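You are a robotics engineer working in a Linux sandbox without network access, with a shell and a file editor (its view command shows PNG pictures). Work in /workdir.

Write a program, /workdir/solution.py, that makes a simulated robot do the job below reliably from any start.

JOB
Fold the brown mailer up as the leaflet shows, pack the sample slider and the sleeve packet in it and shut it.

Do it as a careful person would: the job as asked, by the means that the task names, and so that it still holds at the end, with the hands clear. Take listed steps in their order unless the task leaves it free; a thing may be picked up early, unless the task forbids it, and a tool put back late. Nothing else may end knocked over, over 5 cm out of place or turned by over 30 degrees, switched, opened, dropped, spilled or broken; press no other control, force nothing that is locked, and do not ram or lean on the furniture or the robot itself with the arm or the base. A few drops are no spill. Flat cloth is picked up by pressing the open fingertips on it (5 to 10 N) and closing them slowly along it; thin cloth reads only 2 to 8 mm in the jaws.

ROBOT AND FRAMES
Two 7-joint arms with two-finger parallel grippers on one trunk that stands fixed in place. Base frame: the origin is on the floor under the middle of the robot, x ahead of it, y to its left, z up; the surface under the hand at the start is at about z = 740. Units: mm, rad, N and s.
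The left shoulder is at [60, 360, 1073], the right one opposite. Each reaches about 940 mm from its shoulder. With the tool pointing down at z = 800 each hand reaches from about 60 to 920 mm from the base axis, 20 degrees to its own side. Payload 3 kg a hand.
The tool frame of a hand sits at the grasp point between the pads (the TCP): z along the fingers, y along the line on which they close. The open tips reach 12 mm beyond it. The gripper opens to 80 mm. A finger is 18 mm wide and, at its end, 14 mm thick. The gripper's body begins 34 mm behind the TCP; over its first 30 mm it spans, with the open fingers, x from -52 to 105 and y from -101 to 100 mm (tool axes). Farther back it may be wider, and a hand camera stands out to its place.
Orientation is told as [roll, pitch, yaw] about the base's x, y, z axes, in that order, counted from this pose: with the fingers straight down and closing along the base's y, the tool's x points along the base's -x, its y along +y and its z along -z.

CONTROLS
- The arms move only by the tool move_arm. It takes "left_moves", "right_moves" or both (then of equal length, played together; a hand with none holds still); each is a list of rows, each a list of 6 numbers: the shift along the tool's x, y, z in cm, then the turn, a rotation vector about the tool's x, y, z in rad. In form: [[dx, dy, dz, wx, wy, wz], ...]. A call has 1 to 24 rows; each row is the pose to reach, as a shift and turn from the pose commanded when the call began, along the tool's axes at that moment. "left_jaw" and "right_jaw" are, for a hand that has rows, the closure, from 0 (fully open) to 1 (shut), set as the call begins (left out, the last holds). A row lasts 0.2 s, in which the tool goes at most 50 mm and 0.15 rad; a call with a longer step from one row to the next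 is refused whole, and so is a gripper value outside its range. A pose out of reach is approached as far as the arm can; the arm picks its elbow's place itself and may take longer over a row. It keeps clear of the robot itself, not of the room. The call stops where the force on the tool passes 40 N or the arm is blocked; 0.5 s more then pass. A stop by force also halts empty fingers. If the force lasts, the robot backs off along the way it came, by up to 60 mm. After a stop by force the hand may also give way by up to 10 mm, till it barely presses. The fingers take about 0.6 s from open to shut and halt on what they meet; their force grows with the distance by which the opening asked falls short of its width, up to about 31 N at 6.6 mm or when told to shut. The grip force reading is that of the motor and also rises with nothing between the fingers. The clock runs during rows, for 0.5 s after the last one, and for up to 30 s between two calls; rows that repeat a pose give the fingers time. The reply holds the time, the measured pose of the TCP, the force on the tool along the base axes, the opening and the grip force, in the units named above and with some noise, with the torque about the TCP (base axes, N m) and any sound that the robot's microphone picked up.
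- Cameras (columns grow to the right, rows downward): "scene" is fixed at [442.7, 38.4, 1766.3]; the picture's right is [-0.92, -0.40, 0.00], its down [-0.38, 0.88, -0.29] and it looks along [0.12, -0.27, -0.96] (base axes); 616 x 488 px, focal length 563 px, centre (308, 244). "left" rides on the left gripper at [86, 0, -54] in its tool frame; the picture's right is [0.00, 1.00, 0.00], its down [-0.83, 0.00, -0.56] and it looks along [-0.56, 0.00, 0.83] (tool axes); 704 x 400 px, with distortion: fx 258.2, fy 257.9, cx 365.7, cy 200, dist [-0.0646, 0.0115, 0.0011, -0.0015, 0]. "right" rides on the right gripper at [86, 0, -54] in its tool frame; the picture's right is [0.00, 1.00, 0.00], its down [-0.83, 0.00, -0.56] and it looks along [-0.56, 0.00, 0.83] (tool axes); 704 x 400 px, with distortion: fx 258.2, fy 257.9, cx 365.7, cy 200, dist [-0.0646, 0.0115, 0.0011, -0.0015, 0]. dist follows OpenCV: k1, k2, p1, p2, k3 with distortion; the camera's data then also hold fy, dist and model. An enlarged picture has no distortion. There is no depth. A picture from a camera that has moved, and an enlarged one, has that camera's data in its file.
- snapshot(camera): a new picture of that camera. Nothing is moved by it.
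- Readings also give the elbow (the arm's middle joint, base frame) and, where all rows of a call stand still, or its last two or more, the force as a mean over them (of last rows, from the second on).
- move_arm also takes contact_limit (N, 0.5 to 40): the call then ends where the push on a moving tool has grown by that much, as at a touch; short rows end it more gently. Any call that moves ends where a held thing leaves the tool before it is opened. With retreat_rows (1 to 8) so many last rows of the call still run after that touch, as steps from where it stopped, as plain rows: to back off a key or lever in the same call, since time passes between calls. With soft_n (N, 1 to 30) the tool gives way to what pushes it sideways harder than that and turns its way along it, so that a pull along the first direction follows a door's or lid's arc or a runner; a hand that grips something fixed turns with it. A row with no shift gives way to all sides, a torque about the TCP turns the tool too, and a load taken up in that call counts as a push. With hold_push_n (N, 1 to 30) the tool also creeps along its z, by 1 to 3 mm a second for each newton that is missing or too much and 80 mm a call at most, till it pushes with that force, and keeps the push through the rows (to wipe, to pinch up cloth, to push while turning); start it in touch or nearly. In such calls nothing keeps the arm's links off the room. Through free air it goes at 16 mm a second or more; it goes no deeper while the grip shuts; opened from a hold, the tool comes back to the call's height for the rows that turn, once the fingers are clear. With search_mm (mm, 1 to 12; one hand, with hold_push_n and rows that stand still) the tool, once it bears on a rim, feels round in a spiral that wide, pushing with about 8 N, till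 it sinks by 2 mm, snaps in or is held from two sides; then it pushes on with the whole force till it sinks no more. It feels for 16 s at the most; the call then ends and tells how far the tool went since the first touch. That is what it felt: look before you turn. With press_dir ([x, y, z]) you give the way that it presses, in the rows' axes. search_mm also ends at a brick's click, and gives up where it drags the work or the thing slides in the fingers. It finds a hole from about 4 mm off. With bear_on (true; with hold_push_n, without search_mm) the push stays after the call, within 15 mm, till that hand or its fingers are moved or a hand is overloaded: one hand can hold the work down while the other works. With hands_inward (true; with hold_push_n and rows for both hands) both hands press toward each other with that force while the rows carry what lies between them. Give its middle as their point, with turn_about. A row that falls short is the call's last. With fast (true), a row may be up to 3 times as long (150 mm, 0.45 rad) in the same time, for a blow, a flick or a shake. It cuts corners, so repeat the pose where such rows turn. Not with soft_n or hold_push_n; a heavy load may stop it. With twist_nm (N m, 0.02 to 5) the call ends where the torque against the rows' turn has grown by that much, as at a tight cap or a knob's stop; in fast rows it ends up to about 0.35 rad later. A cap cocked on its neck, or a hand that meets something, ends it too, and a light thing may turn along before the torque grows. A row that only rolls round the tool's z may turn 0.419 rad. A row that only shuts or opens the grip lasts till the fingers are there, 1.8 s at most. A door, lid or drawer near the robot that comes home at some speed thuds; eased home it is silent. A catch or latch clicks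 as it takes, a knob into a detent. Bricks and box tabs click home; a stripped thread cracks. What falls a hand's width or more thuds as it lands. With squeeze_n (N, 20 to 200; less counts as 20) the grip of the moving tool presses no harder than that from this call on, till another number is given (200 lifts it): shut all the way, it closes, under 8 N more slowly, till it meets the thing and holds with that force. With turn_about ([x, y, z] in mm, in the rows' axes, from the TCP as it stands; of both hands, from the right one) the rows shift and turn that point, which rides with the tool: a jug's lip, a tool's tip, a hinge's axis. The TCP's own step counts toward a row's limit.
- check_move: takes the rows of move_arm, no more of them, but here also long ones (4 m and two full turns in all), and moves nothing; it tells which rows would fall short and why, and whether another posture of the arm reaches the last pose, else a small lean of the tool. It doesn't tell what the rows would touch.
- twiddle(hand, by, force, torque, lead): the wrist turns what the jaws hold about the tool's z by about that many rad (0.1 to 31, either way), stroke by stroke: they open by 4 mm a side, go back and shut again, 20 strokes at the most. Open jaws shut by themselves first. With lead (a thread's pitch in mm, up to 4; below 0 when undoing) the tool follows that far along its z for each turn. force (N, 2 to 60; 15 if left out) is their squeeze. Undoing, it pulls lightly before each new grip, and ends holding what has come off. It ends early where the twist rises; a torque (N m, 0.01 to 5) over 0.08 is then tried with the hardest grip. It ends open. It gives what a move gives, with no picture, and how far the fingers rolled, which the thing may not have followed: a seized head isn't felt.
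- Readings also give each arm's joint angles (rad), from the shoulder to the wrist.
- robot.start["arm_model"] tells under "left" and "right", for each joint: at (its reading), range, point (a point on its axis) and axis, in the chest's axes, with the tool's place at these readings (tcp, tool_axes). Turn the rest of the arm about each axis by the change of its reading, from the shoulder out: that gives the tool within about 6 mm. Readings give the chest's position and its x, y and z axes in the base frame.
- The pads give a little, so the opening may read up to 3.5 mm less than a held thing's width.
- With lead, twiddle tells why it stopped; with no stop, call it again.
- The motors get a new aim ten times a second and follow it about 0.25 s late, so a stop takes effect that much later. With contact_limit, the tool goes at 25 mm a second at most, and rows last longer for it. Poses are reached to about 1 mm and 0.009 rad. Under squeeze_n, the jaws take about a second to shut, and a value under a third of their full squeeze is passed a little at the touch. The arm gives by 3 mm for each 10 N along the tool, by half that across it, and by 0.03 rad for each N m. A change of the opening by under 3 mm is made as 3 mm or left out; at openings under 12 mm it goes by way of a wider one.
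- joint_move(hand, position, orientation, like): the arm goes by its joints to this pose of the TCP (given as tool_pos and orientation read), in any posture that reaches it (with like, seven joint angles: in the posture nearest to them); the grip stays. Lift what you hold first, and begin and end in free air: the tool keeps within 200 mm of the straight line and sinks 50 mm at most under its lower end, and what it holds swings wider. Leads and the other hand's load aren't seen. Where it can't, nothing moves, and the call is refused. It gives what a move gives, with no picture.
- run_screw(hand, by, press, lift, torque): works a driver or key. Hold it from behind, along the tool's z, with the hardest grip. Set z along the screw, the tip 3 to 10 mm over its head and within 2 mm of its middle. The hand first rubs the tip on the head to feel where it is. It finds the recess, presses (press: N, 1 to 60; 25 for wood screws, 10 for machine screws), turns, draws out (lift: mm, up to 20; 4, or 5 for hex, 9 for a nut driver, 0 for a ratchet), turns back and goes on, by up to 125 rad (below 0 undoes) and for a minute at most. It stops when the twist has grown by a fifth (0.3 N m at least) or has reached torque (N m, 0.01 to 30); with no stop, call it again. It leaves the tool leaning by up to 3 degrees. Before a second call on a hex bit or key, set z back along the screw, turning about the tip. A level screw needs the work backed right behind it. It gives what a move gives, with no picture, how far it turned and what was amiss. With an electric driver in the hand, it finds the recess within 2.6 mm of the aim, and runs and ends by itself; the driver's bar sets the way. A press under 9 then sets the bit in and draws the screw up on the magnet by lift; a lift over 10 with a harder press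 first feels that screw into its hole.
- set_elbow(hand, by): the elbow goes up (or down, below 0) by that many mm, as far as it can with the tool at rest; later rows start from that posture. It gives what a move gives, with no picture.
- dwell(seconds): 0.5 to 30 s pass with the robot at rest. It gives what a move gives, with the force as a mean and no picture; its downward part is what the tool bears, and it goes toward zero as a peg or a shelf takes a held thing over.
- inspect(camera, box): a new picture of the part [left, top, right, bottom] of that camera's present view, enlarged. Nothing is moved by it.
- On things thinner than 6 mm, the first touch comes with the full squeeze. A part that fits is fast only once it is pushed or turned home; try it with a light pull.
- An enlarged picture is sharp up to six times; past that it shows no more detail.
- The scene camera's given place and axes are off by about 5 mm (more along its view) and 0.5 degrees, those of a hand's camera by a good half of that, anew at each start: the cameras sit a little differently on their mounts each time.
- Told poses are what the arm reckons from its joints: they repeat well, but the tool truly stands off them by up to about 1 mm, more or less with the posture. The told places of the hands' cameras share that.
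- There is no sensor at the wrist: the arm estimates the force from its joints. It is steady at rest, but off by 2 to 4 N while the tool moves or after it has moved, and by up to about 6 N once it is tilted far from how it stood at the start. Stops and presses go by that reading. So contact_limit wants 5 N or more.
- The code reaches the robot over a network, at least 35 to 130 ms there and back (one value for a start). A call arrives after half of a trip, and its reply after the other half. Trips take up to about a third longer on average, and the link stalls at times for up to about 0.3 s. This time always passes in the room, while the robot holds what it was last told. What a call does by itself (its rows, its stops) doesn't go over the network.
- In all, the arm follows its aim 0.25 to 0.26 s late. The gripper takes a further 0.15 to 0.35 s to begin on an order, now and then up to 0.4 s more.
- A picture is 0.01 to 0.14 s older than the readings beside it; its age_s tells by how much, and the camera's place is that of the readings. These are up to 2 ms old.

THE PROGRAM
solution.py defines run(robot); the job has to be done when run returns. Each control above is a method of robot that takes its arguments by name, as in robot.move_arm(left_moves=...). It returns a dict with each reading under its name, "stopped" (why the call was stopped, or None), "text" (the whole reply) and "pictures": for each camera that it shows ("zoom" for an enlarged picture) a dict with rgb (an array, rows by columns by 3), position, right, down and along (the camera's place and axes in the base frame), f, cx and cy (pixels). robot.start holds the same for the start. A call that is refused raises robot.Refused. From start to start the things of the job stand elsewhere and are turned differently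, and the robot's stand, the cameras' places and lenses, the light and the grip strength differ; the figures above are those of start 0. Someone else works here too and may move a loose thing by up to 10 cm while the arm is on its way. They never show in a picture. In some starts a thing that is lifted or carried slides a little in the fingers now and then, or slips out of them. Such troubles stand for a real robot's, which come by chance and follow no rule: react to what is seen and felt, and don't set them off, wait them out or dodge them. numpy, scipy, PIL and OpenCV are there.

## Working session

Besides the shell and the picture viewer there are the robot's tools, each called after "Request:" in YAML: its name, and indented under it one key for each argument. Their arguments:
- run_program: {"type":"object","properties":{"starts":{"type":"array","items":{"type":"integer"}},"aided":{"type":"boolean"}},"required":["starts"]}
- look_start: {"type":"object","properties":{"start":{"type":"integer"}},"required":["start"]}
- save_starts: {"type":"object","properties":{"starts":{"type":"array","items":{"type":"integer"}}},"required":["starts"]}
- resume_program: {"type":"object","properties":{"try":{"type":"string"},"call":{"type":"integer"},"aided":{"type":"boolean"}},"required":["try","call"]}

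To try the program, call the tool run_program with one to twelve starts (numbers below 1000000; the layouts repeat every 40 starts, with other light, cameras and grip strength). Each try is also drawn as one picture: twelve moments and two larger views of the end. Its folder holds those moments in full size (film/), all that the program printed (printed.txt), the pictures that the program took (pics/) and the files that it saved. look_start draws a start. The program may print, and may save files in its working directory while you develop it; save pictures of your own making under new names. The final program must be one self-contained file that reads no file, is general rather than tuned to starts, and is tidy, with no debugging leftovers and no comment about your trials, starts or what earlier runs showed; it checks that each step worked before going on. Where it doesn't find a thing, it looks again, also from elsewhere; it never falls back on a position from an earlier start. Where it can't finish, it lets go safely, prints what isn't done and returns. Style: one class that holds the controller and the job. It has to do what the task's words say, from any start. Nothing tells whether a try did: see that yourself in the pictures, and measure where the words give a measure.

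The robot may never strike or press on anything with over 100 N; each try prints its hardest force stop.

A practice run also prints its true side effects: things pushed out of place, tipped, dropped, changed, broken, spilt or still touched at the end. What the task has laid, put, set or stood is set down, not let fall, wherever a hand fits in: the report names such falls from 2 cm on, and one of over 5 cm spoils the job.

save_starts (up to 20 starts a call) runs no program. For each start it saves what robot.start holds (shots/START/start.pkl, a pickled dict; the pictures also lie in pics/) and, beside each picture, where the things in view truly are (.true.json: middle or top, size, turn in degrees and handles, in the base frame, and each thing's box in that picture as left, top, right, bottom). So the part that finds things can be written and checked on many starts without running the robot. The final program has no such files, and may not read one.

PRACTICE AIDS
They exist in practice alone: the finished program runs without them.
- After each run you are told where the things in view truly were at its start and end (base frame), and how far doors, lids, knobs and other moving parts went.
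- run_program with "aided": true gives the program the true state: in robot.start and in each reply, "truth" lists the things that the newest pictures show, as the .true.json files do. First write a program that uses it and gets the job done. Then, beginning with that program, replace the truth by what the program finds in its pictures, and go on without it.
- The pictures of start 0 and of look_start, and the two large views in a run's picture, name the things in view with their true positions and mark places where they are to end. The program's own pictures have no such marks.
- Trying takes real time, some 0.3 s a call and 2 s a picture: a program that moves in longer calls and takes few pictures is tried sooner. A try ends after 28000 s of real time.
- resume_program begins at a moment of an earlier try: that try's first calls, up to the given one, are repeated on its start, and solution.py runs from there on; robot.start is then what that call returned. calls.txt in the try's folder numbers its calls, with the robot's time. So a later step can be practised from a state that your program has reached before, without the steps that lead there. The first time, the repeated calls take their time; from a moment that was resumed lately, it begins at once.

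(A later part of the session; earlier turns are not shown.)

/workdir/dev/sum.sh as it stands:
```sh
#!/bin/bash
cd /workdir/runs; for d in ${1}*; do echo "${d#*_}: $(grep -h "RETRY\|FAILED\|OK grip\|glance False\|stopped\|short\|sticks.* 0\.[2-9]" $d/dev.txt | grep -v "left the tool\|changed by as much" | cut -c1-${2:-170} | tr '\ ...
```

Request:
run_program:
  starts: [48,52,54,55,56,57,58,59,60,61,62,93]
  aided: true

```text
start 48: the program ran to its end; ended at 965 s after 497 calls; force stops 3, the hardest at 40 N; side effects: none; picture: runs/083_start48/film.png
truly, at the start (base frame, mm): brown mailer middle [580.0, 9.0, 741.0], turned -116.0 degrees; sample slider middle [577.0, 348.0, 749.0], turned 35.0 degrees; brown mailer inside top [584.0, 8.0, 743.0], turned -116.0 degrees; sleeve packet middle [644.0, -448.0, 749.0], turned -115.0 degrees; brown mailer right back ear middle [606.0, -130.0, 741.0], turned to 0.0 degrees (shut 90.0, open 0.0); brown mailer right lid wing middle [686.0, -160.0, 741.0], turned to 0.0 degrees (shut 90.0, open 0.0); brown mailer right inner wall middle [495.0, -165.0, 741.0], turned to 0.0 degrees (shut 90.0, open 0.0); brown mailer right wall top middle [510.0, -134.0, 741.0], turned to 0.0 degrees (shut 90.0, open 0.0); brown mailer left inner wall middle [666.0, 183.0, 741.0], turned to 0.0 degrees (shut 90.0, open 0.0); brown mailer right outer wall middle [525.0, -103.0, 741.0], turned to -0.0 degrees (shut 90.0, open 0.0); brown mailer left wall top middle [651.0, 153.0, 741.0], turned to 0.0 degrees (shut 90.0, open 0.0); brown mailer left outer wall middle [635.0, 121.0, 741.0], turned to -0.0 degrees (shut 90.0, open 0.0); brown mailer left front ear middle [555.0, 149.0, 741.0], turned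 to -0.0 degrees (shut 90.0, open 0.0); brown mailer back wall middle [657.0, -29.0, 741.0], turned to -0.0 degrees (shut 90.0, open 0.0); brown mailer lid middle [732.0, -66.0, 741.0], turned to -0.0 degrees (shut 90.0, open 0.0); brown mailer right front ear middle [455.0, -56.0, 741.0], turned to -0.0 degrees (shut 90.0, open 0.0)
truly, at the end (base frame, mm): brown mailer middle [522.0, 4.0, 741.0], turned -180.0 degrees; brown mailer right wall top middle [431.0, 4.0, 805.0], turned to 88.8 degrees (shut 90.0, open 0.0); brown mailer lid middle [522.0, 3.0, 803.0], turned to 90.9 degrees (shut 90.0, open 0.0); brown mailer front wall middle [521.0, 58.0, 773.0], turned to 89.3 degrees (shut 90.0, open 0.0); brown mailer tuck flap middle [521.0, 55.0, 773.0], turned to 88.7 degrees (shut 90.0, open 0.0); brown mailer back wall middle [522.0, -50.0, 773.0], turned to 91.0 degrees (shut 90.0, open 0.0); brown mailer right lid wing middle [440.0, 3.0, 780.0], turned to 90.5 degrees (shut 90.0, open 0.0); brown mailer right outer wall middle [428.0, 4.0, 773.0], turned to 89.6 degrees (shut 90.0, open 0.0); brown mailer left wall top middle [612.0, 4.0, 805.0], turned to 85.9 degrees (shut 90.0, open 0.0); brown mailer left inner wall middle [608.0, 4.0, 774.0], turned to 93.5 degrees (shut 90.0, open 0.0); brown mailer left outer wall middle [615.0, 4.0, 773.0], turned to 89.6 degrees (shut 90.0, open 0.0)
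truly, parts that move: brown mailer right back ear turns from 90 (shut) to 0 (open) degrees: 0 at the start, 0 to 158.8 on the way, 89.5 at the end; brown mailer right lid wing turns from 90 (shut) to 0 (open) degrees: 0 at the start, -1.3 to 158.2 on the way, 90.5 at the end; brown mailer right inner wall turns from 90 (shut) to 0 (open) degrees: 0 at the start, 0 to 109.4 on the way, 90.5 at the end; brown mailer right wall top turns from 90 (shut) to 0 (open) degrees: 0 at the start, 0 to 98.9 on the way, 88.8 at the end; brown mailer left inner wall turns from 90 (shut) to 0 (open) degrees: 0 at the start, 0 to 106.5 on the way, 93.5 at the end; brown mailer right outer wall turns from 90 (shut) to 0 (open) degrees: -0 at the start, -3.2 to 90.4 on the way, 89.6 at the end; brown mailer left wall top turns from 90 (shut) to 0 (open) degrees: 0 at the start, 0 to 98.2 on the way, 85.9 at the end; brown mailer left outer wall turns from 90 (shut) to 0 (open) degrees: -0 at the start, -0 to 90.4 on the way, 89.6 at the end
Trying again: stopped in row 1 (left hand): the force on the tool passed its limit at 40 N (the readings are from after the stop); the commanded pose is now the measured one.
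Trying again: stopped in row 2 (left hand): the force on the tool passed its limit at 40 N (the readings are from after the stop); the commanded pose is now the measured one.
OK

start 52: the program ran to its end; ended at 973 s after 484 calls; force stops 1, the hardest at 40 N; side effects: none; picture: runs/083_start52/film.png
truly, at the start (base frame, mm): brown mailer middle [583.0, 60.0, 741.0], turned 70.0 degrees; sample slider middle [728.0, 445.0, 749.0], turned 144.0 degrees; brown mailer inside top [579.0, 61.0, 743.0], turned 70.0 degrees; sleeve packet middle [585.0, -235.0, 749.0], turned -30.0 degrees; brown mailer left inner wall middle [518.0, -123.0, 741.0], turned to 0.0 degrees (shut 90.0, open 0.0); brown mailer left wall top middle [530.0, -91.0, 741.0], turned to 0.0 degrees (shut 90.0, open 0.0); brown mailer left outer wall middle [541.0, -58.0, 741.0], turned to -0.0 degrees (shut 90.0, open 0.0); brown mailer left front ear middle [624.0, -75.0, 741.0], turned to -0.0 degrees (shut 90.0, open 0.0); brown mailer left back ear middle [466.0, -19.0, 741.0], turned to 0.0 degrees (shut 90.0, open 0.0); brown mailer left lid wing middle [388.0, 17.0, 741.0], turned to 0.0 degrees (shut 90.0, open 0.0); brown mailer front wall middle [663.0, 31.0, 741.0], turned to 0.0 degrees (shut 90.0, open 0.0); brown mailer back wall middle [502.0, 88.0, 741.0], turned to -0.0 degrees (shut 90.0, open 0.0); brown mailer lid middle [423.0, 116.0, 741.0], turned to -0.0 degrees (shut 90.0, open 0.0); brown mailer right front ear middle [700.0, 139.0, 741.0], turned to -0.0 degrees (shut 90.0, open 0.0); brown mailer right outer wall middle [625.0, 178.0, 741.0], turned to -0.0 degrees (shut 90.0, open 0.0); brown mailer right back ear middle [542.0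, 195.0, 741.0], turned to 0.0 degrees (shut 90.0, open 0.0)
truly, at the end (base frame, mm): brown mailer right wall top middle [401.0, 5.0, 805.0], turned to 88.7 degrees (shut 90.0, open 0.0); brown mailer lid middle [492.0, 4.0, 802.0], turned to 91.5 degrees (shut 90.0, open 0.0); brown mailer front wall middle [492.0, 59.0, 773.0], turned to 89.5 degrees (shut 90.0, open 0.0); brown mailer tuck flap middle [492.0, 56.0, 772.0], turned to 88.1 degrees (shut 90.0, open 0.0); brown mailer back wall middle [492.0, -49.0, 773.0], turned to 90.9 degrees (shut 90.0, open 0.0); brown mailer right lid wing middle [410.0, 3.0, 779.0], turned to 90.5 degrees (shut 90.0, open 0.0); brown mailer right outer wall middle [398.0, 5.0, 773.0], turned to 89.6 degrees (shut 90.0, open 0.0); brown mailer left wall top middle [582.0, 5.0, 805.0], turned to 89.1 degrees (shut 90.0, open 0.0); brown mailer left inner wall middle [578.0, 5.0, 774.0], turned to 90.3 degrees (shut 90.0, open 0.0); brown mailer left outer wall middle [585.0, 5.0, 773.0], turned to 89.6 degrees (shut 90.0, open 0.0)
truly, parts that move: brown mailer left inner wall turns from 90 (shut) to 0 (open) degrees: 0 at the start, 0 to 108.4 on the way, 90.3 at the end; brown mailer left wall top turns from 90 (shut) to 0 (open) degrees: 0 at the start, 0 to 98.8 on the way, 89.1 at the end; brown mailer left outer wall turns from 90 (shut) to 0 (open) degrees: -0 at the start, -0 to 90.4 on the way, 89.6 at the end; brown mailer left front ear turns from 90 (shut) to 0 (open) degrees: -0 at the start, -0 to 156.7 on the way, 89.5 at the end; brown mailer left back ear turns from 90 (shut) to 0 (open) degrees: 0 at the start, -0.1 to 161.5 on the way, 89.5 at the end; brown mailer left lid wing turns from 90 (shut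) to 0 (open) degrees: 0 at the start, -0.1 to 158.3 on the way, 89.1 at the end; brown mailer front wall turns from 90 (shut) to 0 (open) degrees: 0 at the start, -4.2 to 99.7 on the way, 89.5 at the end; brown mailer back wall turns from 90 (shut) to 0 (open) degrees: -0 at the start, -0 to 138 on the way, 90.9 at the end
OK

start 54: the program ran to its end; ended at 863 s after 432 calls; force stops 0; side effects: none; picture: runs/083_start54/film.png
truly, at the start (base frame, mm): brown mailer middle [481.0, -49.0, 741.0], turned -125.0 degrees; sample slider middle [452.0, 288.0, 749.0], turned 88.0 degrees; brown mailer inside top [484.0, -51.0, 743.0], turned -125.0 degrees; sleeve packet middle [609.0, -336.0, 749.0], turned -100.0 degrees; brown mailer left front ear middle [477.0, 92.0, 741.0], turned to -0.0 degrees (shut 90.0, open 0.0); brown mailer left wall top middle [572.0, 82.0, 741.0], turned to 0.0 degrees (shut 90.0, open 0.0); brown mailer left inner wall middle [592.0, 110.0, 741.0], turned to 0.0 degrees (shut 90.0, open 0.0); brown mailer left outer wall middle [552.0, 54.0, 741.0], turned to -0.0 degrees (shut 90.0, open 0.0); brown mailer right back ear middle [485.0, -190.0, 741.0], turned to 0.0 degrees (shut 90.0, open 0.0); brown mailer right lid wing middle [560.0, -232.0, 741.0], turned to 0.0 degrees (shut 90.0, open 0.0); brown mailer right outer wall middle [409.0, -151.0, 741.0], turned to -0.0 degrees (shut 90.0, open 0.0); brown mailer right wall top middle [389.0, -180.0, 741.0], turned to 0.0 degrees (shut 90.0, open 0.0); brown mailer back wall middle [551.0, -98.0, 741.0], turned to -0.0 degrees (shut 90.0, open 0.0); brown mailer front wall middle [411.0, 0.0, 741.0], turned to 0.0 degrees (shut 90.0, open 0.0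); brown mailer lid middle [620.0, -146.0, 741.0], turned to -0.0 degrees (shut 90.0, open 0.0); brown mailer right inner wall middle [370.0, -208.0, 741.0], turned to 0.0 degrees (shut 90.0, open 0.0)
truly, at the end (base frame, mm): brown mailer right wall top middle [402.0, 2.0, 805.0], turned to 88.5 degrees (shut 90.0, open 0.0); brown mailer lid middle [492.0, 2.0, 803.0], turned to 90.7 degrees (shut 90.0, open 0.0); brown mailer front wall middle [492.0, 56.0, 773.0], turned to 89.4 degrees (shut 90.0, open 0.0); brown mailer back wall middle [492.0, -51.0, 773.0], turned to 91.0 degrees (shut 90.0, open 0.0); brown mailer tuck flap middle [492.0, 53.0, 773.0], turned to 88.9 degrees (shut 90.0, open 0.0); brown mailer right lid wing middle [410.0, 1.0, 780.0], turned to 89.9 degrees (shut 90.0, open 0.0); brown mailer right outer wall middle [398.0, 2.0, 773.0], turned to 89.6 degrees (shut 90.0, open 0.0); brown mailer left wall top middle [582.0, 2.0, 805.0], turned to 88.8 degrees (shut 90.0, open 0.0); brown mailer left inner wall middle [578.0, 2.0, 774.0], turned to 90.6 degrees (shut 90.0, open 0.0); brown mailer left outer wall middle [585.0, 2.0, 773.0], turned to 89.6 degrees (shut 90.0, open 0.0)
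truly, parts that move: brown mailer left front ear turns from 90 (shut) to 0 (open) degrees: -0 at the start, -0 to 156.9 on the way, 89.5 at the end; brown mailer left wall top turns from 90 (shut) to 0 (open) degrees: 0 at the start, 0 to 99.3 on the way, 88.8 at the end; brown mailer left inner wall turns from 90 (shut) to 0 (open) degrees: 0 at the start, 0 to 109.6 on the way, 90.6 at the end; brown mailer left outer wall turns from 90 (shut) to 0 (open) degrees: -0 at the start, -0 to 90.4 on the way, 89.6 at the end; brown mailer right back ear turns from 90 (shut) to 0 (open) degrees: 0 at the start, -0.5 to 159.9 on the way, 89.5 at the end; brown mailer right lid wing turns from 90 (shut) to 0 (open) degrees: 0 at the start, -1.3 to 157.7 on the way, 89.9 at the end; brown mailer right outer wall turns from 90 (shut) to 0 (open) degrees: -0 at the start, -2.4 to 90.4 on the way, 89.6 at the end; brown mailer right wall top turns from 90 (shut) to 0 (open) degrees: 0 at the start, 0 to 98.4 on the way, 88.5 at the end
OK

start 55: the program ran to its end; ended at 826 s after 409 calls; force stops 0; side effects: none; picture: runs/083_start55/film.png
truly, at the start (base frame, mm): brown mailer middle [573.0, -16.0, 741.0], turned -125.0 degrees; sample slider middle [719.0, 275.0, 749.0], turned 156.0 degrees; brown mailer inside top [577.0, -19.0, 743.0], turned -125.0 degrees; sleeve packet middle [538.0, -444.0, 749.0], turned 171.0 degrees; brown mailer left front ear middle [570.0, 125.0, 741.0], turned to -0.0 degrees (shut 90.0, open 0.0); brown mailer front wall middle [504.0, 33.0, 741.0], turned to 0.0 degrees (shut 90.0, open 0.0); brown mailer left outer wall middle [645.0, 86.0, 741.0], turned to -0.0 degrees (shut 90.0, open 0.0);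 brown mailer left wall top middle [666.0, 114.0, 741.0], turned to 0.0 degrees (shut 90.0, open 0.0); brown mailer left inner wall middle [685.0, 142.0, 741.0], turned to 0.0 degrees (shut 90.0, open 0.0); brown mailer right lid wing middle [651.0, -200.0, 741.0], turned to 0.0 degrees (shut 90.0, open 0.0); brown mailer right front ear middle [439.0, -61.0, 741.0], turned to -0.0 degrees (shut 90.0, open 0.0); brown mailer right back ear middle [576.0, -158.0, 741.0], turned to 0.0 degrees (shut 90.0, open 0.0); brown mailer left back ear middle [708.0, 28.0, 741.0], turned to 0.0 degrees (shut 90.0, open 0.0); brown mailer right inner wall middle [461.0, -175.0, 741.0], turned to 0.0 degrees (shut 90.0, open 0.0); brown mailer right wall top middle [481.0, -147.0, 741.0], turned to 0.0 degrees (shut 90.0, open 0.0); brown mailer back wall middle [643.0, -66.0, 741.0], turned to -0.0 degrees (shut 90.0, open 0.0)
truly, at the end (base frame, mm): brown mailer right wall top middle [437.0, 3.0, 805.0], turned to 87.3 degrees (shut 90.0, open 0.0); brown mailer lid middle [527.0, 3.0, 803.0], turned to 91.0 degrees (shut 90.0, open 0.0); brown mailer front wall middle [527.0, 58.0, 773.0], turned to 89.4 degrees (shut 90.0, open 0.0); brown mailer tuck flap middle [527.0, 55.0, 773.0], turned to 88.6 degrees (shut 90.0, open 0.0); brown mailer back wall middle [527.0, -50.0, 773.0], turned to 91.0 degrees (shut 90.0, open 0.0); brown mailer right lid wing middle [445.0, 2.0, 779.0], turned to 90.2 degrees (shut 90.0, open 0.0); brown mailer right inner wall middle [441.0, 3.0, 774.0], turned to 92.1 degrees (shut 90.0, open 0.0); brown mailer right outer wall middle [434.0, 3.0, 773.0], turned to 89.6 degrees (shut 90.0, open 0.0); brown mailer left wall top middle [617.0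, 4.0, 805.0], turned to 88.4 degrees (shut 90.0, open 0.0); brown mailer left inner wall middle [613.0, 4.0, 774.0], turned to 90.9 degrees (shut 90.0, open 0.0); brown mailer left outer wall middle [621.0, 4.0, 773.0], turned to 89.6 degrees (shut 90.0, open 0.0)
truly, parts that move: brown mailer left front ear turns from 90 (shut) to 0 (open) degrees: -0 at the start, -0 to 157.8 on the way, 89.5 at the end; brown mailer front wall turns from 90 (shut) to 0 (open) degrees: 0 at the start, -3.7 to 93.3 on the way, 89.4 at the end; brown mailer left outer wall turns from 90 (shut) to 0 (open) degrees: -0 at the start, -0 to 90.4 on the way, 89.6 at the end; brown mailer left wall top turns from 90 (shut) to 0 (open) degrees: 0 at the start, 0 to 98.8 on the way, 88.4 at the end; brown mailer left inner wall turns from 90 (shut) to 0 (open) degrees: 0 at the start, 0 to 109.5 on the way, 90.9 at the end; brown mailer right lid wing turns from 90 (shut) to 0 (open) degrees: 0 at the start, -1.4 to 158 on the way, 90.2 at the end; brown mailer right front ear turns from 90 (shut) to 0 (open) degrees: -0 at the start, -0 to 155.4 on the way, 89.5 at the end; brown mailer right back ear turns from 90 (shut) to 0 (open) degrees: 0 at the start, -0.5 to 159.1 on the way, 89.5 at the end
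OK

start 56: the program ran to its end; ended at 940 s after 467 calls; force stops 0; side effects: none; picture: runs/083_start56/film.png
truly, at the start (base frame, mm): brown mailer middle [677.0, 22.0, 741.0], turned 56.0 degrees; sample slider middle [838.0, 354.0, 749.0], turned -69.0 degrees; brown mailer inside top [674.0, 24.0, 743.0], turned 56.0 degrees; sleeve packet middle [606.0, -300.0, 749.0], turned -42.0 degrees; brown mailer left inner wall middle [569.0, -139.0, 741.0], turned to 0.0 degrees (shut 90.0, open 0.0); brown mailer left wall top middle [588.0, -111.0, 741.0], turned to 0.0 degrees (shut 90.0, open 0.0); brown mailer left outer wall middle [608.0, -82.0, 741.0], turned to -0.0 degrees (shut 90.0, open 0.0); brown mailer left front ear middle [684.0, -119.0, 741.0], turned to -0.0 degrees (shut 90.0, open 0.0); brown mailer left back ear middle [544.0, -26.0, 741.0], turned to 0.0 degrees (shut 90.0, open 0.0); brown mailer right lid wing middle [595.0, 204.0, 741.0], turned to 0.0 degrees (shut 90.0, open 0.0); brown mailer front wall middle [748.0, -25.0, 741.0], turned to 0.0 degrees (shut 90.0, open 0.0); brown mailer tuck flap middle [470.0, 161.0, 741.0], turned to -0.0 degrees (shut 90.0, open 0.0); brown mailer lid middle [536.0, 116.0, 741.0], turned to -0.0 degrees (shut 90.0, open 0.0); brown mailer right back ear middle [671.0, 163.0, 741.0], turned to 0.0 degrees (shut 90.0, open 0.0); brown mailer left lid wing middle [478.0, 29.0, 741.0], turned to 0.0 degrees (shut 90.0, open 0.0); brown mailer back wall middle [606.0, 70.0, 741.0], turned to -0.0 degrees (shut 90.0, open 0.0)
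truly, at the end (base frame, mm): brown mailer middle [577.0, 3.0, 741.0], turned 180.0 degrees; brown mailer right wall top middle [487.0, 3.0, 805.0], turned to 88.9 degrees (shut 90.0, open 0.0); brown mailer lid middle [577.0, 2.0, 803.0], turned to 91.0 degrees (shut 90.0, open 0.0); brown mailer front wall middle [577.0, 57.0, 773.0], turned to 89.5 degrees (shut 90.0, open 0.0); brown mailer tuck flap middle [577.0, 54.0, 773.0], turned to 88.6 degrees (shut 90.0, open 0.0); brown mailer back wall middle [577.0, -51.0, 773.0], turned to 90.9 degrees (shut 90.0, open 0.0); brown mailer right lid wing middle [496.0, 1.0, 780.0], turned to 92.5 degrees (shut 90.0, open 0.0); brown mailer right outer wall middle [483.0, 3.0, 773.0], turned to 89.6 degrees (shut 90.0, open 0.0); brown mailer left wall top middle [667.0, 3.0, 805.0], turned to 87.9 degrees (shut 90.0, open 0.0); brown mailer left inner wall middle [663.0, 3.0, 774.0], turned to 91.5 degrees (shut 90.0, open 0.0); brown mailer left outer wall middle [670.0, 3.0, 773.0], turned to 89.6 degrees (shut 90.0, open 0.0)
truly, parts that move: brown mailer left inner wall turns from 90 (shut) to 0 (open) degrees: 0 at the start, 0 to 110.1 on the way, 91.5 at the end; brown mailer left wall top turns from 90 (shut) to 0 (open) degrees: 0 at the start, 0 to 99.2 on the way, 87.9 at the end; brown mailer left outer wall turns from 90 (shut) to 0 (open) degrees: -0 at the start, -1.1 to 90.4 on the way, 89.6 at the end; brown mailer left front ear turns from 90 (shut) to 0 (open) degrees: -0 at the start, -0 to 157 on the way, 89.5 at the end; brown mailer left back ear turns from 90 (shut) to 0 (open) degrees: 0 at the start, -0.2 to 158.9 on the way, 89.5 at the end; brown mailer right lid wing turns from 90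 (shut) to 0 (open) degrees: 0 at the start, -1.4 to 160.4 on the way, 92.5 at the end; brown mailer front wall turns from 90 (shut) to 0 (open) degrees: 0 at the start, -3.3 to 92.2 on the way, 89.5 at the end; brown mailer tuck flap turns from 90 (shut) to 0 (open) degrees: -0 at the start, -0 to 107.1 on the way, 88.6 at the end
OK

start 57: the program ran to its end; ended at 822 s after 410 calls; force stops 0; side effects: none; picture: runs/083_start57/film.png
truly, at the start (base frame, mm): brown mailer middle [541.0, 48.0, 741.0], turned -121.0 degrees; sample slider middle [752.0, 159.0, 749.0], turned 124.0 degrees; brown mailer inside top [544.0, 46.0, 743.0], turned -121.0 degrees; sleeve packet middle [688.0, -312.0, 749.0], turned 154.0 degrees; brown mailer left inner wall middle [640.0, 215.0, 741.0], turned to 0.0 degrees (shut 90.0, open 0.0); brown mailer left wall top middle [623.0, 186.0, 741.0], turned to 0.0 degrees (shut 90.0, open 0.0); brown mailer left front ear middle [527.0, 189.0, 741.0], turned to -0.0 degrees (shut 90.0, open 0.0); brown mailer left outer wall middle [605.0, 156.0, 741.0], turned to -0.0 degrees (shut 90.0, open 0.0); brown mailer left back ear middle [671.0, 103.0, 741.0], turned to 0.0 degrees (shut 90.0, open 0.0); brown mailer right lid wing middle [632.0, -129.0, 741.0], turned to 0.0 degrees (shut 90.0, open 0.0); brown mailer front wall middle [467.0, 92.0, 741.0], turned to 0.0 degrees (shut 90.0, open 0.0); brown mailer right back ear middle [555.0, -92.0, 741.0], turned to 0.0 degrees (shut 90.0, open 0.0); brown mailer lid middle [686.0, -38.0, 741.0], turned to -0.0 degrees (shut 90.0, open 0.0); brown mailer tuck flap middle [755.0, -80.0, 741.0], turned to -0.0 degrees (shut 90.0, open 0.0); brown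 mailer right wall top middle [459.0, -89.0, 741.0], turned to 0.0 degrees (shut 90.0, open 0.0); brown mailer right inner wall middle [441.0, -118.0, 741.0], turned to 0.0 degrees (shut 90.0, open 0.0)
truly, at the end (base frame, mm): brown mailer right wall top middle [401.0, 2.0, 805.0], turned to 87.4 degrees (shut 90.0, open 0.0); brown mailer lid middle [491.0, 2.0, 803.0], turned to 91.0 degrees (shut 90.0, open 0.0); brown mailer front wall middle [491.0, 57.0, 773.0], turned to 89.5 degrees (shut 90.0, open 0.0); brown mailer tuck flap middle [491.0, 54.0, 773.0], turned to 88.6 degrees (shut 90.0, open 0.0); brown mailer back wall middle [491.0, -51.0, 773.0], turned to 90.9 degrees (shut 90.0, open 0.0); brown mailer right lid wing middle [409.0, 1.0, 780.0], turned to 90.6 degrees (shut 90.0, open 0.0); brown mailer right inner wall middle [404.0, 2.0, 774.0], turned to 92.0 degrees (shut 90.0, open 0.0); brown mailer right outer wall middle [397.0, 2.0, 773.0], turned to 89.6 degrees (shut 90.0, open 0.0); brown mailer left wall top middle [581.0, 2.0, 805.0], turned to 88.7 degrees (shut 90.0, open 0.0); brown mailer left inner wall middle [577.0, 2.0, 774.0], turned to 90.6 degrees (shut 90.0, open 0.0); brown mailer left outer wall middle [584.0, 2.0, 773.0], turned to 89.6 degrees (shut 90.0, open 0.0)
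truly, parts that move: brown mailer left inner wall turns from 90 (shut) to 0 (open) degrees: 0 at the start, 0 to 106.4 on the way, 90.6 at the end; brown mailer left wall top turns from 90 (shut) to 0 (open) degrees: 0 at the start, 0 to 99 on the way, 88.7 at the end; brown mailer left front ear turns from 90 (shut) to 0 (open) degrees: -0 at the start, -0 to 159 on the way, 89.5 at the end; brown mailer left outer wall turns from 90 (shut) to 0 (open) degrees: -0 at the start, -0 to 90.4 on the way, 89.6 at the end; brown mailer left back ear turns from 90 (shut) to 0 (open) degrees: 0 at the start, -0.7 to 159.4 on the way, 89.5 at the end; brown mailer right lid wing turns from 90 (shut) to 0 (open) degrees: 0 at the start, -1.3 to 158.7 on the way, 90.6 at the end; brown mailer front wall turns from 90 (shut) to 0 (open) degrees: 0 at the start, -3.4 to 98.2 on the way, 89.5 at the end; brown mailer right back ear turns from 90 (shut) to 0 (open) degrees: 0 at the start, -0.1 to 160.4 on the way, 89.5 at the end
OK

start 58: the program ran to its end; ended at 834 s after 412 calls; force stops 0; side effects: none; picture: runs/083_start58/film.png
truly, at the start (base frame, mm): brown mailer middle [529.0, 9.0, 741.0], turned -117.0 degrees; sample slider middle [506.0, 357.0, 749.0], turned 129.0 degrees; brown mailer inside top [533.0, 8.0, 743.0], turned -117.0 degrees; sleeve packet middle [514.0, -286.0, 749.0], turned 17.0 degrees; brown mailer right lid wing middle [632.0, -162.0, 741.0], turned to 0.0 degrees (shut 90.0, open 0.0); brown mailer right back ear middle [552.0, -130.0, 741.0], turned to 0.0 degrees (shut 90.0, open 0.0); brown mailer left front ear middle [506.0, 149.0, 741.0], turned to -0.0 degrees (shut 90.0, open 0.0); brown mailer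 right inner wall middle [441.0, -163.0, 741.0], turned to 0.0 degrees (shut 90.0, open 0.0); brown mailer right wall top middle [456.0, -133.0, 741.0], turned to 0.0 degrees (shut 90.0, open 0.0); brown mailer lid middle [680.0, -68.0, 741.0], turned to -0.0 degrees (shut 90.0, open 0.0); brown mailer right outer wall middle [472.0, -102.0, 741.0], turned to -0.0 degrees (shut 90.0, open 0.0); brown mailer tuck flap middle [751.0, -104.0, 741.0], turned to -0.0 degrees (shut 90.0, open 0.0); brown mailer left inner wall middle [617.0, 182.0, 741.0], turned to 0.0 degrees (shut 90.0, open 0.0); brown mailer left wall top middle [602.0, 152.0, 741.0], turned to 0.0 degrees (shut 90.0, open 0.0); brown mailer back wall middle [605.0, -30.0, 741.0], turned to -0.0 degrees (shut 90.0, open 0.0); brown mailer left outer wall middle [586.0, 121.0, 741.0], turned to -0.0 degrees (shut 90.0, open 0.0)
truly, at the end (base frame, mm): brown mailer middle [489.0, 3.0, 741.0], turned 180.0 degrees; brown mailer right wall top middle [399.0, 3.0, 805.0], turned to 87.1 degrees (shut 90.0, open 0.0); brown mailer lid middle [489.0, 2.0, 803.0], turned to 90.8 degrees (shut 90.0, open 0.0); brown mailer front wall middle [489.0, 57.0, 773.0], turned to 89.6 degrees (shut 90.0, open 0.0); brown mailer tuck flap middle [489.0, 54.0, 774.0], turned to 88.8 degrees (shut 90.0, open 0.0); brown mailer back wall middle [489.0, -51.0, 773.0], turned to 90.7 degrees (shut 90.0, open 0.0); brown mailer right lid wing middle [408.0, 2.0, 780.0], turned to 91.2 degrees (shut 90.0, open 0.0); brown mailer right outer wall middle [395.0, 3.0, 773.0], turned to 89.6 degrees (shut 90.0, open 0.0); brown mailer left wall top middle [579.0, 2.0, 805.0], turned to 88.9 degrees (shut 90.0, open 0.0);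 brown mailer left inner wall middle [575.0, 2.0, 774.0], turned to 90.5 degrees (shut 90.0, open 0.0); brown mailer left outer wall middle [583.0, 2.0, 773.0], turned to 89.6 degrees (shut 90.0, open 0.0)
truly, parts that move: brown mailer right lid wing turns from 90 (shut) to 0 (open) degrees: 0 at the start, -1.4 to 159.1 on the way, 91.2 at the end; brown mailer right back ear turns from 90 (shut) to 0 (open) degrees: 0 at the start, -0.3 to 161.2 on the way, 89.5 at the end; brown mailer left front ear turns from 90 (shut) to 0 (open) degrees: -0 at the start, -1.1 to 158.1 on the way, 89.5 at the end; brown mailer right inner wall turns from 90 (shut) to 0 (open) degrees: 0 at the start, 0 to 111.4 on the way, 92.2 at the end; brown mailer right wall top turns from 90 (shut) to 0 (open) degrees: 0 at the start, 0 to 89.2 on the way, 87.1 at the end; brown mailer lid turns from 90 (shut) to 0 (open) degrees: -0 at the start, -4.9 to 90.8 on the way, 90.8 at the end; brown mailer right outer wall turns from 90 (shut) to 0 (open) degrees: -0 at the start, -2.4 to 90.4 on the way, 89.6 at the end; brown mailer tuck flap turns from 90 (shut) to 0 (open) degrees: -0 at the start, -0 to 109.4 on the way, 88.8 at the end
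OK

start 59: the program ran to its end; ended at 859 s after 421 calls; force stops 0; side effects: none; picture: runs/083_start59/film.png
truly, at the start (base frame, mm): brown mailer middle [501.0, -9.0, 741.0], turned -67.0 degrees; sample slider middle [704.0, 226.0, 749.0], turned -17.0 degrees; brown mailer inside top [505.0, -7.0, 743.0], turned -67.0 degrees; sleeve packet middle [563.0, -329.0, 749.0], turned -31.0 degrees; brown mailer left back ear middle [533.0, 129.0, 741.0], turned to 0.0 degrees (shut 90.0, open 0.0); brown mailer left inner wall middle [424.0, 169.0, 741.0], turned to 0.0 degrees (shut 90.0, open 0.0); brown mailer left wall top middle [437.0, 138.0, 741.0], turned to 0.0 degrees (shut 90.0, open 0.0); brown mailer left lid wing middle [615.0, 155.0, 741.0], turned to 0.0 degrees (shut 90.0, open 0.0); brown mailer left outer wall middle [451.0, 106.0, 741.0], turned to -0.0 degrees (shut 90.0, open 0.0); brown mailer back wall middle [580.0, 25.0, 741.0], turned to -0.0 degrees (shut 90.0, open 0.0); brown mailer right inner wall middle [578.0, -187.0, 741.0], turned to 0.0 degrees (shut 90.0, open 0.0); brown mailer left front ear middle [378.0, 62.0, 741.0], turned to -0.0 degrees (shut 90.0, open 0.0); brown mailer lid middle [656.0, 59.0, 741.0], turned to -0.0 degrees (shut 90.0, open 0.0); brown mailer right wall top middle [565.0, -155.0, 741.0], turned to 0.0 degrees (shut 90.0, open 0.0); brown mailer tuck flap middle [730.0, 91.0, 741.0], turned to -0.0 degrees (shut 90.0, open 0.0); brown mailer right outer wall middle [551.0, -123.0, 741.0], turned to -0.0 degrees (shut 90.0, open 0.0)
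truly, at the end (base frame, mm): brown mailer right wall top middle [399.0, 4.0, 805.0], turned to 88.8 degrees (shut 90.0, open 0.0); brown mailer lid middle [489.0, 3.0, 802.0], turned to 91.5 degrees (shut 90.0, open 0.0); brown mailer front wall middle [489.0, 58.0, 773.0], turned to 89.4 degrees (shut 90.0, open 0.0); brown mailer tuck flap middle [489.0, 55.0, 772.0], turned to 88.1 degrees (shut 90.0, open 0.0); brown mailer back wall middle [489.0, -50.0, 773.0], turned to 91.0 degrees (shut 90.0, open 0.0); brown mailer right lid wing middle [408.0, 3.0, 779.0], turned to 90.7 degrees (shut 90.0, open 0.0); brown mailer right outer wall middle [396.0, 4.0, 773.0], turned to 89.6 degrees (shut 90.0, open 0.0); brown mailer left wall top middle [580.0, 4.0, 805.0], turned to 88.6 degrees (shut 90.0, open 0.0); brown mailer left inner wall middle [576.0, 4.0, 774.0], turned to 90.8 degrees (shut 90.0, open 0.0); brown mailer left outer wall middle [583.0, 4.0, 773.0], turned to 89.6 degrees (shut 90.0, open 0.0)
truly, parts that move: brown mailer left back ear turns from 90 (shut) to 0 (open) degrees: 0 at the start, 0 to 158.7 on the way, 89.5 at the end; brown mailer left inner wall turns from 90 (shut) to 0 (open) degrees: 0 at the start, 0 to 107.3 on the way, 90.8 at the end; brown mailer left wall top turns from 90 (shut) to 0 (open) degrees: 0 at the start, 0 to 99 on the way, 88.6 at the end; brown mailer left lid wing turns from 90 (shut) to 0 (open) degrees: 0 at the start, -0.4 to 158.3 on the way, 90.4 at the end; brown mailer left outer wall turns from 90 (shut) to 0 (open) degrees: -0 at the start, -0 to 90.4 on the way, 89.6 at the end; brown mailer back wall turns from 90 (shut) to 0 (open) degrees: -0 at the start, -0 to 137.7 on the way, 91 at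 the end; brown mailer right inner wall turns from 90 (shut) to 0 (open) degrees: 0 at the start, 0 to 109.4 on the way, 90.5 at the end; brown mailer left front ear turns from 90 (shut) to 0 (open) degrees: -0 at the start, -0 to 158.1 on the way, 89.5 at the end
OK

start 60: the program ran to its end; ended at 1020 s after 509 calls; force stops 0; side effects: none; picture: runs/083_start60/film.png
truly, at the start (base frame, mm): brown mailer middle [526.0, 55.0, 741.0], turned 51.0 degrees; sample slider middle [704.0, 323.0, 749.0], turned 154.0 degrees; brown mailer inside top [523.0, 57.0, 743.0], turned 51.0 degrees; sleeve packet middle [491.0, -214.0, 749.0], turned 68.0 degrees; brown mailer left front ear middle [520.0, -86.0, 741.0], turned to -0.0 degrees (shut 90.0, open 0.0); brown mailer right lid wing middle [459.0, 243.0, 741.0], turned to 0.0 degrees (shut 90.0, open 0.0); brown mailer left outer wall middle [448.0, -43.0, 741.0], turned to -0.0 degrees (shut 90.0, open 0.0); brown mailer left wall top middle [426.0, -70.0, 741.0], turned to 0.0 degrees (shut 90.0, open 0.0); brown mailer right back ear middle [532.0, 196.0, 741.0], turned to 0.0 degrees (shut 90.0, open 0.0); brown mailer left inner wall middle [404.0, -96.0, 741.0], turned to 0.0 degrees (shut 90.0, open 0.0); brown mailer front wall middle [592.0, 2.0, 741.0], turned to 0.0 degrees (shut 90.0, open 0.0); brown mailer right inner wall middle [647.0, 206.0, 741.0], turned to 0.0 degrees (shut 90.0, open 0.0); brown mailer right wall top middle [626.0, 180.0, 741.0], turned to 0.0 degrees (shut 90.0, open 0.0); brown mailer right outer wall middle [604.0, 152.0, 741.0], turned to -0.0 degrees (shut 90.0, open 0.0); brown mailer left back ear middle [389.0, 19.0, 741.0], turned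 to 0.0 degrees (shut 90.0, open 0.0); brown mailer lid middle [394.0, 161.0, 741.0], turned to -0.0 degrees (shut 90.0, open 0.0)
truly, at the end (base frame, mm): brown mailer right wall top middle [399.0, 3.0, 805.0], turned to 87.6 degrees (shut 90.0, open 0.0); brown mailer lid middle [490.0, 2.0, 802.0], turned to 91.5 degrees (shut 90.0, open 0.0); brown mailer front wall middle [490.0, 57.0, 773.0], turned to 89.6 degrees (shut 90.0, open 0.0); brown mailer tuck flap middle [490.0, 54.0, 772.0], turned to 88.1 degrees (shut 90.0, open 0.0); brown mailer back wall middle [489.0, -51.0, 773.0], turned to 90.8 degrees (shut 90.0, open 0.0); brown mailer right lid wing middle [408.0, 2.0, 779.0], turned to 90.1 degrees (shut 90.0, open 0.0); brown mailer right outer wall middle [396.0, 3.0, 773.0], turned to 89.6 degrees (shut 90.0, open 0.0); brown mailer left wall top middle [580.0, 1.0, 805.0], turned to 89.2 degrees (shut 90.0, open 0.0); brown mailer left inner wall middle [576.0, 1.0, 774.0], turned to 90.1 degrees (shut 90.0, open 0.0); brown mailer left outer wall middle [583.0, 1.0, 773.0], turned to 89.6 degrees (shut 90.0, open 0.0)
truly, parts that move: brown mailer left front ear turns from 90 (shut) to 0 (open) degrees: -0 at the start, -0 to 157.9 on the way, 89.5 at the end; brown mailer right lid wing turns from 90 (shut) to 0 (open) degrees: 0 at the start, -1.4 to 157.7 on the way, 90.1 at the end; brown mailer left outer wall turns from 90 (shut) to 0 (open) degrees: -0 at the start, -0.1 to 90.4 on the way, 89.6 at the end; brown mailer left wall top turns from 90 (shut) to 0 (open) degrees: 0 at the start, 0 to 99.2 on the way, 89.2 at the end; brown mailer right back ear turns from 90 (shut) to 0 (open) degrees: 0 at the start, -0.3 to 160.1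 on the way, 89.5 at the end; brown mailer left inner wall turns from 90 (shut) to 0 (open) degrees: 0 at the start, 0 to 109.5 on the way, 90.1 at the end; brown mailer front wall turns from 90 (shut) to 0 (open) degrees: 0 at the start, -3.2 to 98.9 on the way, 89.6 at the end; brown mailer right inner wall turns from 90 (shut) to 0 (open) degrees: 0 at the start, 0 to 116.9 on the way, 91.8 at the end
Trying again: the right wall's tabs did not click home.
OK

start 61: the program ran to its end; ended at 908 s after 459 calls; force stops 1, the hardest at 40 N; side effects: none; picture: runs/083_start61/film.png
truly, at the start (base frame, mm): brown mailer middle [429.0, -72.0, 741.0], turned -116.0 degrees; sample slider middle [658.0, 209.0, 749.0], turned 116.0 degrees; brown mailer inside top [433.0, -73.0, 743.0], turned -116.0 degrees; sleeve packet middle [459.0, -354.0, 749.0], turned 114.0 degrees; brown mailer right lid wing middle [535.0, -241.0, 741.0], turned to 0.0 degrees (shut 90.0, open 0.0); brown mailer left inner wall middle [515.0, 102.0, 741.0], turned to 0.0 degrees (shut 90.0, open 0.0); brown mailer right back ear middle [454.0, -211.0, 741.0], turned to 0.0 degrees (shut 90.0, open 0.0); brown mailer left wall top middle [500.0, 72.0, 741.0], turned to 0.0 degrees (shut 90.0, open 0.0); brown mailer left outer wall middle [484.0, 40.0, 741.0], turned to -0.0 degrees (shut 90.0, open 0.0); brown mailer right inner wall middle [344.0, -246.0, 741.0], turned to 0.0 degrees (shut 90.0, open 0.0); brown mailer right wall top middle [359.0, -215.0, 741.0], turned to 0.0 degrees (shut 90.0, open 0.0); brown mailer left back ear middle [555.0, -7.0, 741.0], turned to 0.0 degrees (shut 90.0, open 0.0); brown mailer left front ear middle [404.0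, 67.0, 741.0], turned to -0.0 degrees (shut 90.0, open 0.0); brown mailer right outer wall middle [374.0, -184.0, 741.0], turned to -0.0 degrees (shut 90.0, open 0.0); brown mailer lid middle [581.0, -146.0, 741.0], turned to -0.0 degrees (shut 90.0, open 0.0); brown mailer tuck flap middle [653.0, -182.0, 741.0], turned to -0.0 degrees (shut 90.0, open 0.0)
truly, at the end (base frame, mm): brown mailer right wall top middle [401.0, 1.0, 805.0], turned to 87.7 degrees (shut 90.0, open 0.0); brown mailer lid middle [491.0, 1.0, 803.0], turned to 91.1 degrees (shut 90.0, open 0.0); brown mailer front wall middle [491.0, 56.0, 773.0], turned to 89.5 degrees (shut 90.0, open 0.0); brown mailer tuck flap middle [491.0, 53.0, 773.0], turned to 88.5 degrees (shut 90.0, open 0.0); brown mailer back wall middle [491.0, -52.0, 773.0], turned to 90.8 degrees (shut 90.0, open 0.0); brown mailer right lid wing middle [409.0, 0.0, 780.0], turned to 90.5 degrees (shut 90.0, open 0.0); brown mailer right outer wall middle [397.0, 1.0, 773.0], turned to 89.6 degrees (shut 90.0, open 0.0); brown mailer left wall top middle [581.0, 2.0, 805.0], turned to 88.9 degrees (shut 90.0, open 0.0); brown mailer left inner wall middle [577.0, 2.0, 774.0], turned to 90.5 degrees (shut 90.0, open 0.0); brown mailer left outer wall middle [584.0, 2.0, 773.0], turned to 89.6 degrees (shut 90.0, open 0.0)
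truly, parts that move: brown mailer right lid wing turns from 90 (shut) to 0 (open) degrees: 0 at the start, -1.3 to 158.4 on the way, 90.5 at the end; brown mailer left inner wall turns from 90 (shut) to 0 (open) degrees: 0 at the start, 0 to 110.1 on the way, 90.5 at the end; brown mailer right back ear turns from 90 (shut) to 0 (open) degrees: 0 at the start, -0.3 to 159.7 on the way, 89.5 at the end; brown mailer left wall top turns from 90 (shut) to 0 (open) degrees: 0 at the start, 0 to 99 on the way, 88.9 at the end; brown mailer left outer wall turns from 90 (shut) to 0 (open) degrees: -0 at the start, -0 to 90.4 on the way, 89.6 at the end; brown mailer right inner wall turns from 90 (shut) to 0 (open) degrees: 0 at the start, 0 to 110.8 on the way, 91.6 at the end; brown mailer right wall top turns from 90 (shut) to 0 (open) degrees: 0 at the start, 0 to 89.8 on the way, 87.7 at the end; brown mailer left back ear turns from 90 (shut) to 0 (open) degrees: 0 at the start, -0.3 to 159 on the way, 89.5 at the end
Trying again: stopped in row 1 (right hand): the force on the tool passed its limit at 40 N (the readings are from after the stop); the commanded pose is now the measured one.
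OK

start 62: the program ran to its end; ended at 869 s after 429 calls; force stops 0; side effects: none; picture: runs/083_start62/film.png
truly, at the start (base frame, mm): brown mailer middle [472.0, -113.0, 741.0], turned -117.0 degrees; sample slider middle [589.0, 154.0, 749.0], turned 118.0 degrees; brown mailer inside top [476.0, -114.0, 743.0], turned -117.0 degrees; sleeve packet middle [526.0, -429.0, 749.0], turned 9.0 degrees; brown mailer left inner wall middle [560.0, 60.0, 741.0], turned to 0.0 degrees (shut 90.0, open 0.0); brown mailer left wall top middle [545.0, 30.0, 741.0], turned to 0.0 degrees (shut 90.0, open 0.0); brown mailer left outer wall middle [529.0, -1.0, 741.0], turned to -0.0 degrees (shut 90.0, open 0.0); brown mailer left back ear middle [599.0, -49.0, 741.0], turned to 0.0 degrees (shut 90.0, open 0.0); brown mailer left front ear middle [449.0, 27.0, 741.0], turned to -0.0 degrees (shut 90.0, open 0.0); brown mailer left lid wing middle [671.0, -96.0, 741.0], turned to 0.0 degrees (shut 90.0, open 0.0); leaflet middle [893.0, -42.0, 873.0], turned -83.0 degrees; brown mailer right lid wing middle [576.0, -283.0, 741.0], turned to 0.0 degrees (shut 90.0, open 0.0); brown mailer right back ear middle [496.0, -252.0, 741.0], turned to 0.0 degrees (shut 90.0, open 0.0); brown mailer right inner wall middle [384.0, -286.0, 741.0], turned to 0.0 degrees (shut 90.0, open 0.0); brown mailer right wall top middle [400.0, -255.0, 741.0], turned to 0.0 degrees (shut 90.0, open 0.0); brown mailer right outer wall middle [416.0, -224.0, 741.0], turned to -0.0 degrees (shut 90.0, open 0.0)
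truly, at the end (base frame, mm): brown mailer middle [492.0, 3.0, 741.0], turned 180.0 degrees; brown mailer right wall top middle [401.0, 3.0, 805.0], turned to 88.6 degrees (shut 90.0, open 0.0); brown mailer lid middle [492.0, 3.0, 802.0], turned to 91.5 degrees (shut 90.0, open 0.0); brown mailer front wall middle [492.0, 58.0, 773.0], turned to 89.5 degrees (shut 90.0, open 0.0); brown mailer back wall middle [492.0, -50.0, 773.0], turned to 90.9 degrees (shut 90.0, open 0.0); brown mailer tuck flap middle [492.0, 54.0, 772.0], turned to 88.1 degrees (shut 90.0, open 0.0); brown mailer right lid wing middle [410.0, 2.0, 779.0], turned to 91.1 degrees (shut 90.0, open 0.0); brown mailer right outer wall middle [398.0, 3.0, 773.0], turned to 89.6 degrees (shut 90.0, open 0.0); brown mailer left wall top middle [582.0, 3.0, 805.0], turned to 88.7 degrees (shut 90.0, open 0.0); brown mailer left inner wall middle [578.0, 3.0, 774.0], turned to 90.6 degrees (shut 90.0, open 0.0); brown mailer left outer wall middle [585.0, 3.0, 773.0], turned to 89.6 degrees (shut 90.0, open 0.0)
truly, parts that move: brown mailer left inner wall turns from 90 (shut) to 0 (open) degrees: 0 at the start, 0 to 106.9 on the way, 90.6 at the end; brown mailer left wall top turns from 90 (shut) to 0 (open) degrees: 0 at the start, 0 to 99 on the way, 88.7 at the end; brown mailer left outer wall turns from 90 (shut) to 0 (open) degrees: -0 at the start, -0 to 90.4 on the way, 89.6 at the end; brown mailer left back ear turns from 90 (shut) to 0 (open) degrees: 0 at the start, 0 to 160.7 on the way, 89.5 at the end; brown mailer left front ear turns from 90 (shut) to 0 (open) degrees: -0 at the start, -0 to 157.1 on the way, 89.5 at the end; brown mailer left lid wing turns from 90 (shut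) to 0 (open) degrees: 0 at the start, 0 to 158.4 on the way, 90.7 at the end; brown mailer right lid wing turns from 90 (shut) to 0 (open) degrees: 0 at the start, -1.4 to 158.2 on the way, 91.1 at the end; brown mailer right back ear turns from 90 (shut) to 0 (open) degrees: 0 at the start, -0.3 to 159.6 on the way, 89.5 at the end
OK

start 93: the program ran to its end; ended at 902 s after 445 calls; force stops 0; side effects: none; picture: runs/083_start93/film.png
truly, at the start (base frame, mm): brown mailer middle [470.0, -22.0, 741.0], turned -70.0 degrees; sample slider middle [583.0, 310.0, 749.0], turned -105.0 degrees; brown mailer inside top [473.0, -21.0, 743.0], turned -70.0 degrees; sleeve packet middle [414.0, -359.0, 749.0], turned 96.0 degrees; brown mailer right inner wall middle [535.0, -205.0, 741.0], turned to 0.0 degrees (shut 90.0, open 0.0); brown mailer left back ear middle [511.0, 113.0, 741.0], turned to 0.0 degrees (shut 90.0, open 0.0); brown mailer left lid wing middle [594.0, 134.0, 741.0], turned to 0.0 degrees (shut 90.0, open 0.0); brown mailer left inner wall middle [405.0, 161.0, 741.0], turned to 0.0 degrees (shut 90.0, open 0.0); brown mailer right wall top middle [523.0, -173.0, 741.0], turned to 0.0 degrees (shut 90.0, open 0.0); brown mailer left wall top middle [416.0, 128.0, 741.0], turned to 0.0 degrees (shut 90.0, open 0.0); brown mailer left outer wall middle [428.0, 96.0, 741.0], turned to -0.0 degrees (shut 90.0, open 0.0); brown mailer right outer wall middle [512.0, -140.0, 741.0], turned to -0.0 degrees (shut 90.0, open 0.0); brown mailer right back ear middle [587.0, -101.0, 741.0], turned to 0.0 degrees (shut 90.0, open 0.0); brown mailer right front ear middle [428.0, -158.0, 741.0], turned to -0.0 degrees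 (shut 90.0, open 0.0); brown mailer back wall middle [550.0, 6.0, 741.0], turned to -0.0 degrees (shut 90.0, open 0.0); brown mailer lid middle [629.0, 35.0, 741.0], turned to -0.0 degrees (shut 90.0, open 0.0)
truly, at the end (base frame, mm): brown mailer right wall top middle [398.0, 4.0, 805.0], turned to 87.3 degrees (shut 90.0, open 0.0); brown mailer lid middle [489.0, 3.0, 802.0], turned to 91.5 degrees (shut 90.0, open 0.0); brown mailer front wall middle [489.0, 58.0, 773.0], turned to 89.4 degrees (shut 90.0, open 0.0); brown mailer tuck flap middle [489.0, 55.0, 772.0], turned to 88.1 degrees (shut 90.0, open 0.0); brown mailer back wall middle [489.0, -49.0, 773.0], turned to 90.9 degrees (shut 90.0, open 0.0); brown mailer right lid wing middle [407.0, 2.0, 779.0], turned to 91.4 degrees (shut 90.0, open 0.0); brown mailer right outer wall middle [395.0, 4.0, 773.0], turned to 89.6 degrees (shut 90.0, open 0.0); brown mailer left wall top middle [579.0, 4.0, 805.0], turned to 89.3 degrees (shut 90.0, open 0.0); brown mailer left inner wall middle [575.0, 4.0, 774.0], turned to 90.1 degrees (shut 90.0, open 0.0); brown mailer left outer wall middle [582.0, 4.0, 773.0], turned to 89.6 degrees (shut 90.0, open 0.0)
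truly, parts that move: brown mailer right inner wall turns from 90 (shut) to 0 (open) degrees: 0 at the start, 0 to 113.2 on the way, 92 at the end; brown mailer left back ear turns from 90 (shut) to 0 (open) degrees: 0 at the start, 0 to 159.4 on the way, 89.5 at the end; brown mailer left lid wing turns from 90 (shut) to 0 (open) degrees: 0 at the start, -0.3 to 160.5 on the way, 91.3 at the end; brown mailer left inner wall turns from 90 (shut) to 0 (open) degrees: 0 at the start, 0 to 103.7 on the way, 90.1 at the end; brown mailer right wall top turns from 90 (shut) to 0 (open) degrees: 0 at the start, 0 to 89.7 on the way, 87.3 at the end; brown mailer left wall top turns from 90 (shut) to 0 (open) degrees: 0 at the start, 0 to 99.1 on the way, 89.3 at the end; brown mailer left outer wall turns from 90 (shut) to 0 (open) degrees: -0 at the start, -0 to 90.4 on the way, 89.6 at the end; brown mailer right outer wall turns from 90 (shut) to 0 (open) degrees: -0 at the start, -2.4 to 90.4 on the way, 89.6 at the end
OK
```

```bash
cd /workdir; dev/sum.sh 083 200
```

```text
start48: #78 t161   ! stopped in row 1 (left hand): the force on the tool passed its limit at 40 N (the readings are from after the stop); the commanded pose is now the measured one|#78 t161 RETRY Setback('stopped in row 1 (left hand): the force on the tool passed its limit at 40 N (the readings are from after the stop); the commanded pose is now the measured one') at raise_front|#111 t218   ! stopped in row 2 (left hand): the force on the tool passed its limit at 40 N (the readings are from after the stop); the commanded pose is now the measured one|#111 t218 RETRY Setback('stopped in row 2 (left hand): the force on the tool passed its limit at 40 N (the readings are from after the stop); the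 commanded pose is now the measured one') at raise_fron|#329 t642   ! stopped in row 6 (right hand): the force on the tool passed its limit at 40 N (the readings are from after the stop); the commanded pose is now the measured one|#497 t965 OK grip 32.2 edge 440.0| clicks@#265 #323  back=91 lid=91 tuck=89 S[-34, 4, 11, -90] P[35, 3, 11, -90]
start52: #46 t114   ! stopped in row 3 (left hand): the force on the tool passed its limit at 40 N (the readings are from after the stop); the commanded pose is now the measured one|#484 t973 OK grip 38.9 edge 390.0| clicks@#251 #305  back=91 lid=92 tuck=88 S[-36, 2, 11, -89] P[35, 2, 11, -90]
start54: #432 t863 OK grip 37.6 edge 338.0| clicks@#197 #255  back=91 lid=91 tuck=89 S[-35, 4, 11, -90] P[34, 3, 11, -89]
start55: #409 t826 OK grip 27.7 edge 441.0| clicks@#181 #237  back=91 lid=91 tuck=89 S[-35, 1, 11, -90] P[35, 1, 11, -89]
start56: #467 t940 OK grip 43.0 edge 488.0| clicks@#241 #295  tuck=89 lid=91 back=91 S[-34, 3, 11, -90] P[35, 1, 11, -90]
start57: #410 t822 OK grip 36.9 edge 392.0| clicks@#181 #237  lid=91 tuck=89 back=91 S[-34, 1, 11, -89] P[35, 2, 11, -90]
start58: #412 t834 OK grip 43.6 edge 344.0| clicks@#182 #237  lid=91 tuck=89 back=91 S[-34, 1, 11, -90] P[34, 3, 11, -90]
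start59: #421 t859 OK grip 44.7 edge 393.0| clicks@#194 #249  back=91 lid=92 tuck=88 S[-36, 3, 11, -90] P[34, 2, 11, -90]
start60: #257 t537 RETRY Setback("the right wall's tabs did not click home") at roll_side:1059 true-est(1.3 0.0 z2 -0.6) Rbe=90 front=91 Rinner=68 Rtop=40 Router=52 Lbe=89 back=88|#509 t1020 OK grip 31.8 edge 339.0| clicks@#257 #282 #336  lid=92 tuck=88 S[-34, 3, 11, -90] P[35, 3, 11, -90]
start61: #79 t162   ! stopped in row 1 (right hand): the force on the tool passed its limit at 40 N (the readings are from after the stop); the commanded pose is now the measured one|#79 t162 RETRY Setback('stopped in row 1 (right hand): the force on the tool passed its limit at 40 N (the readings are from after the stop); the commanded pose is now the measured one') at raise_fron|#459 t908 OK grip 37.7 edge 287.0| clicks@#231 #286  lid=91 tuck=88 back=91 S[-34, 3, 11, -90] P[35, 3, 11, -89]
start62: #429 t869 OK grip 32.0 edge 345.0| clicks@#198 #256  back=91 lid=92 tuck=88 S[-35, 1, 11, -90] P[35, 2, 11, -90]
start93: #445 t902 OK grip 26.6 edge 341.0| clicks@#220 #273  back=91 lid=92 tuck=88 S[-34, 3, 11, -90] P[34, 3, 11, -89]
```

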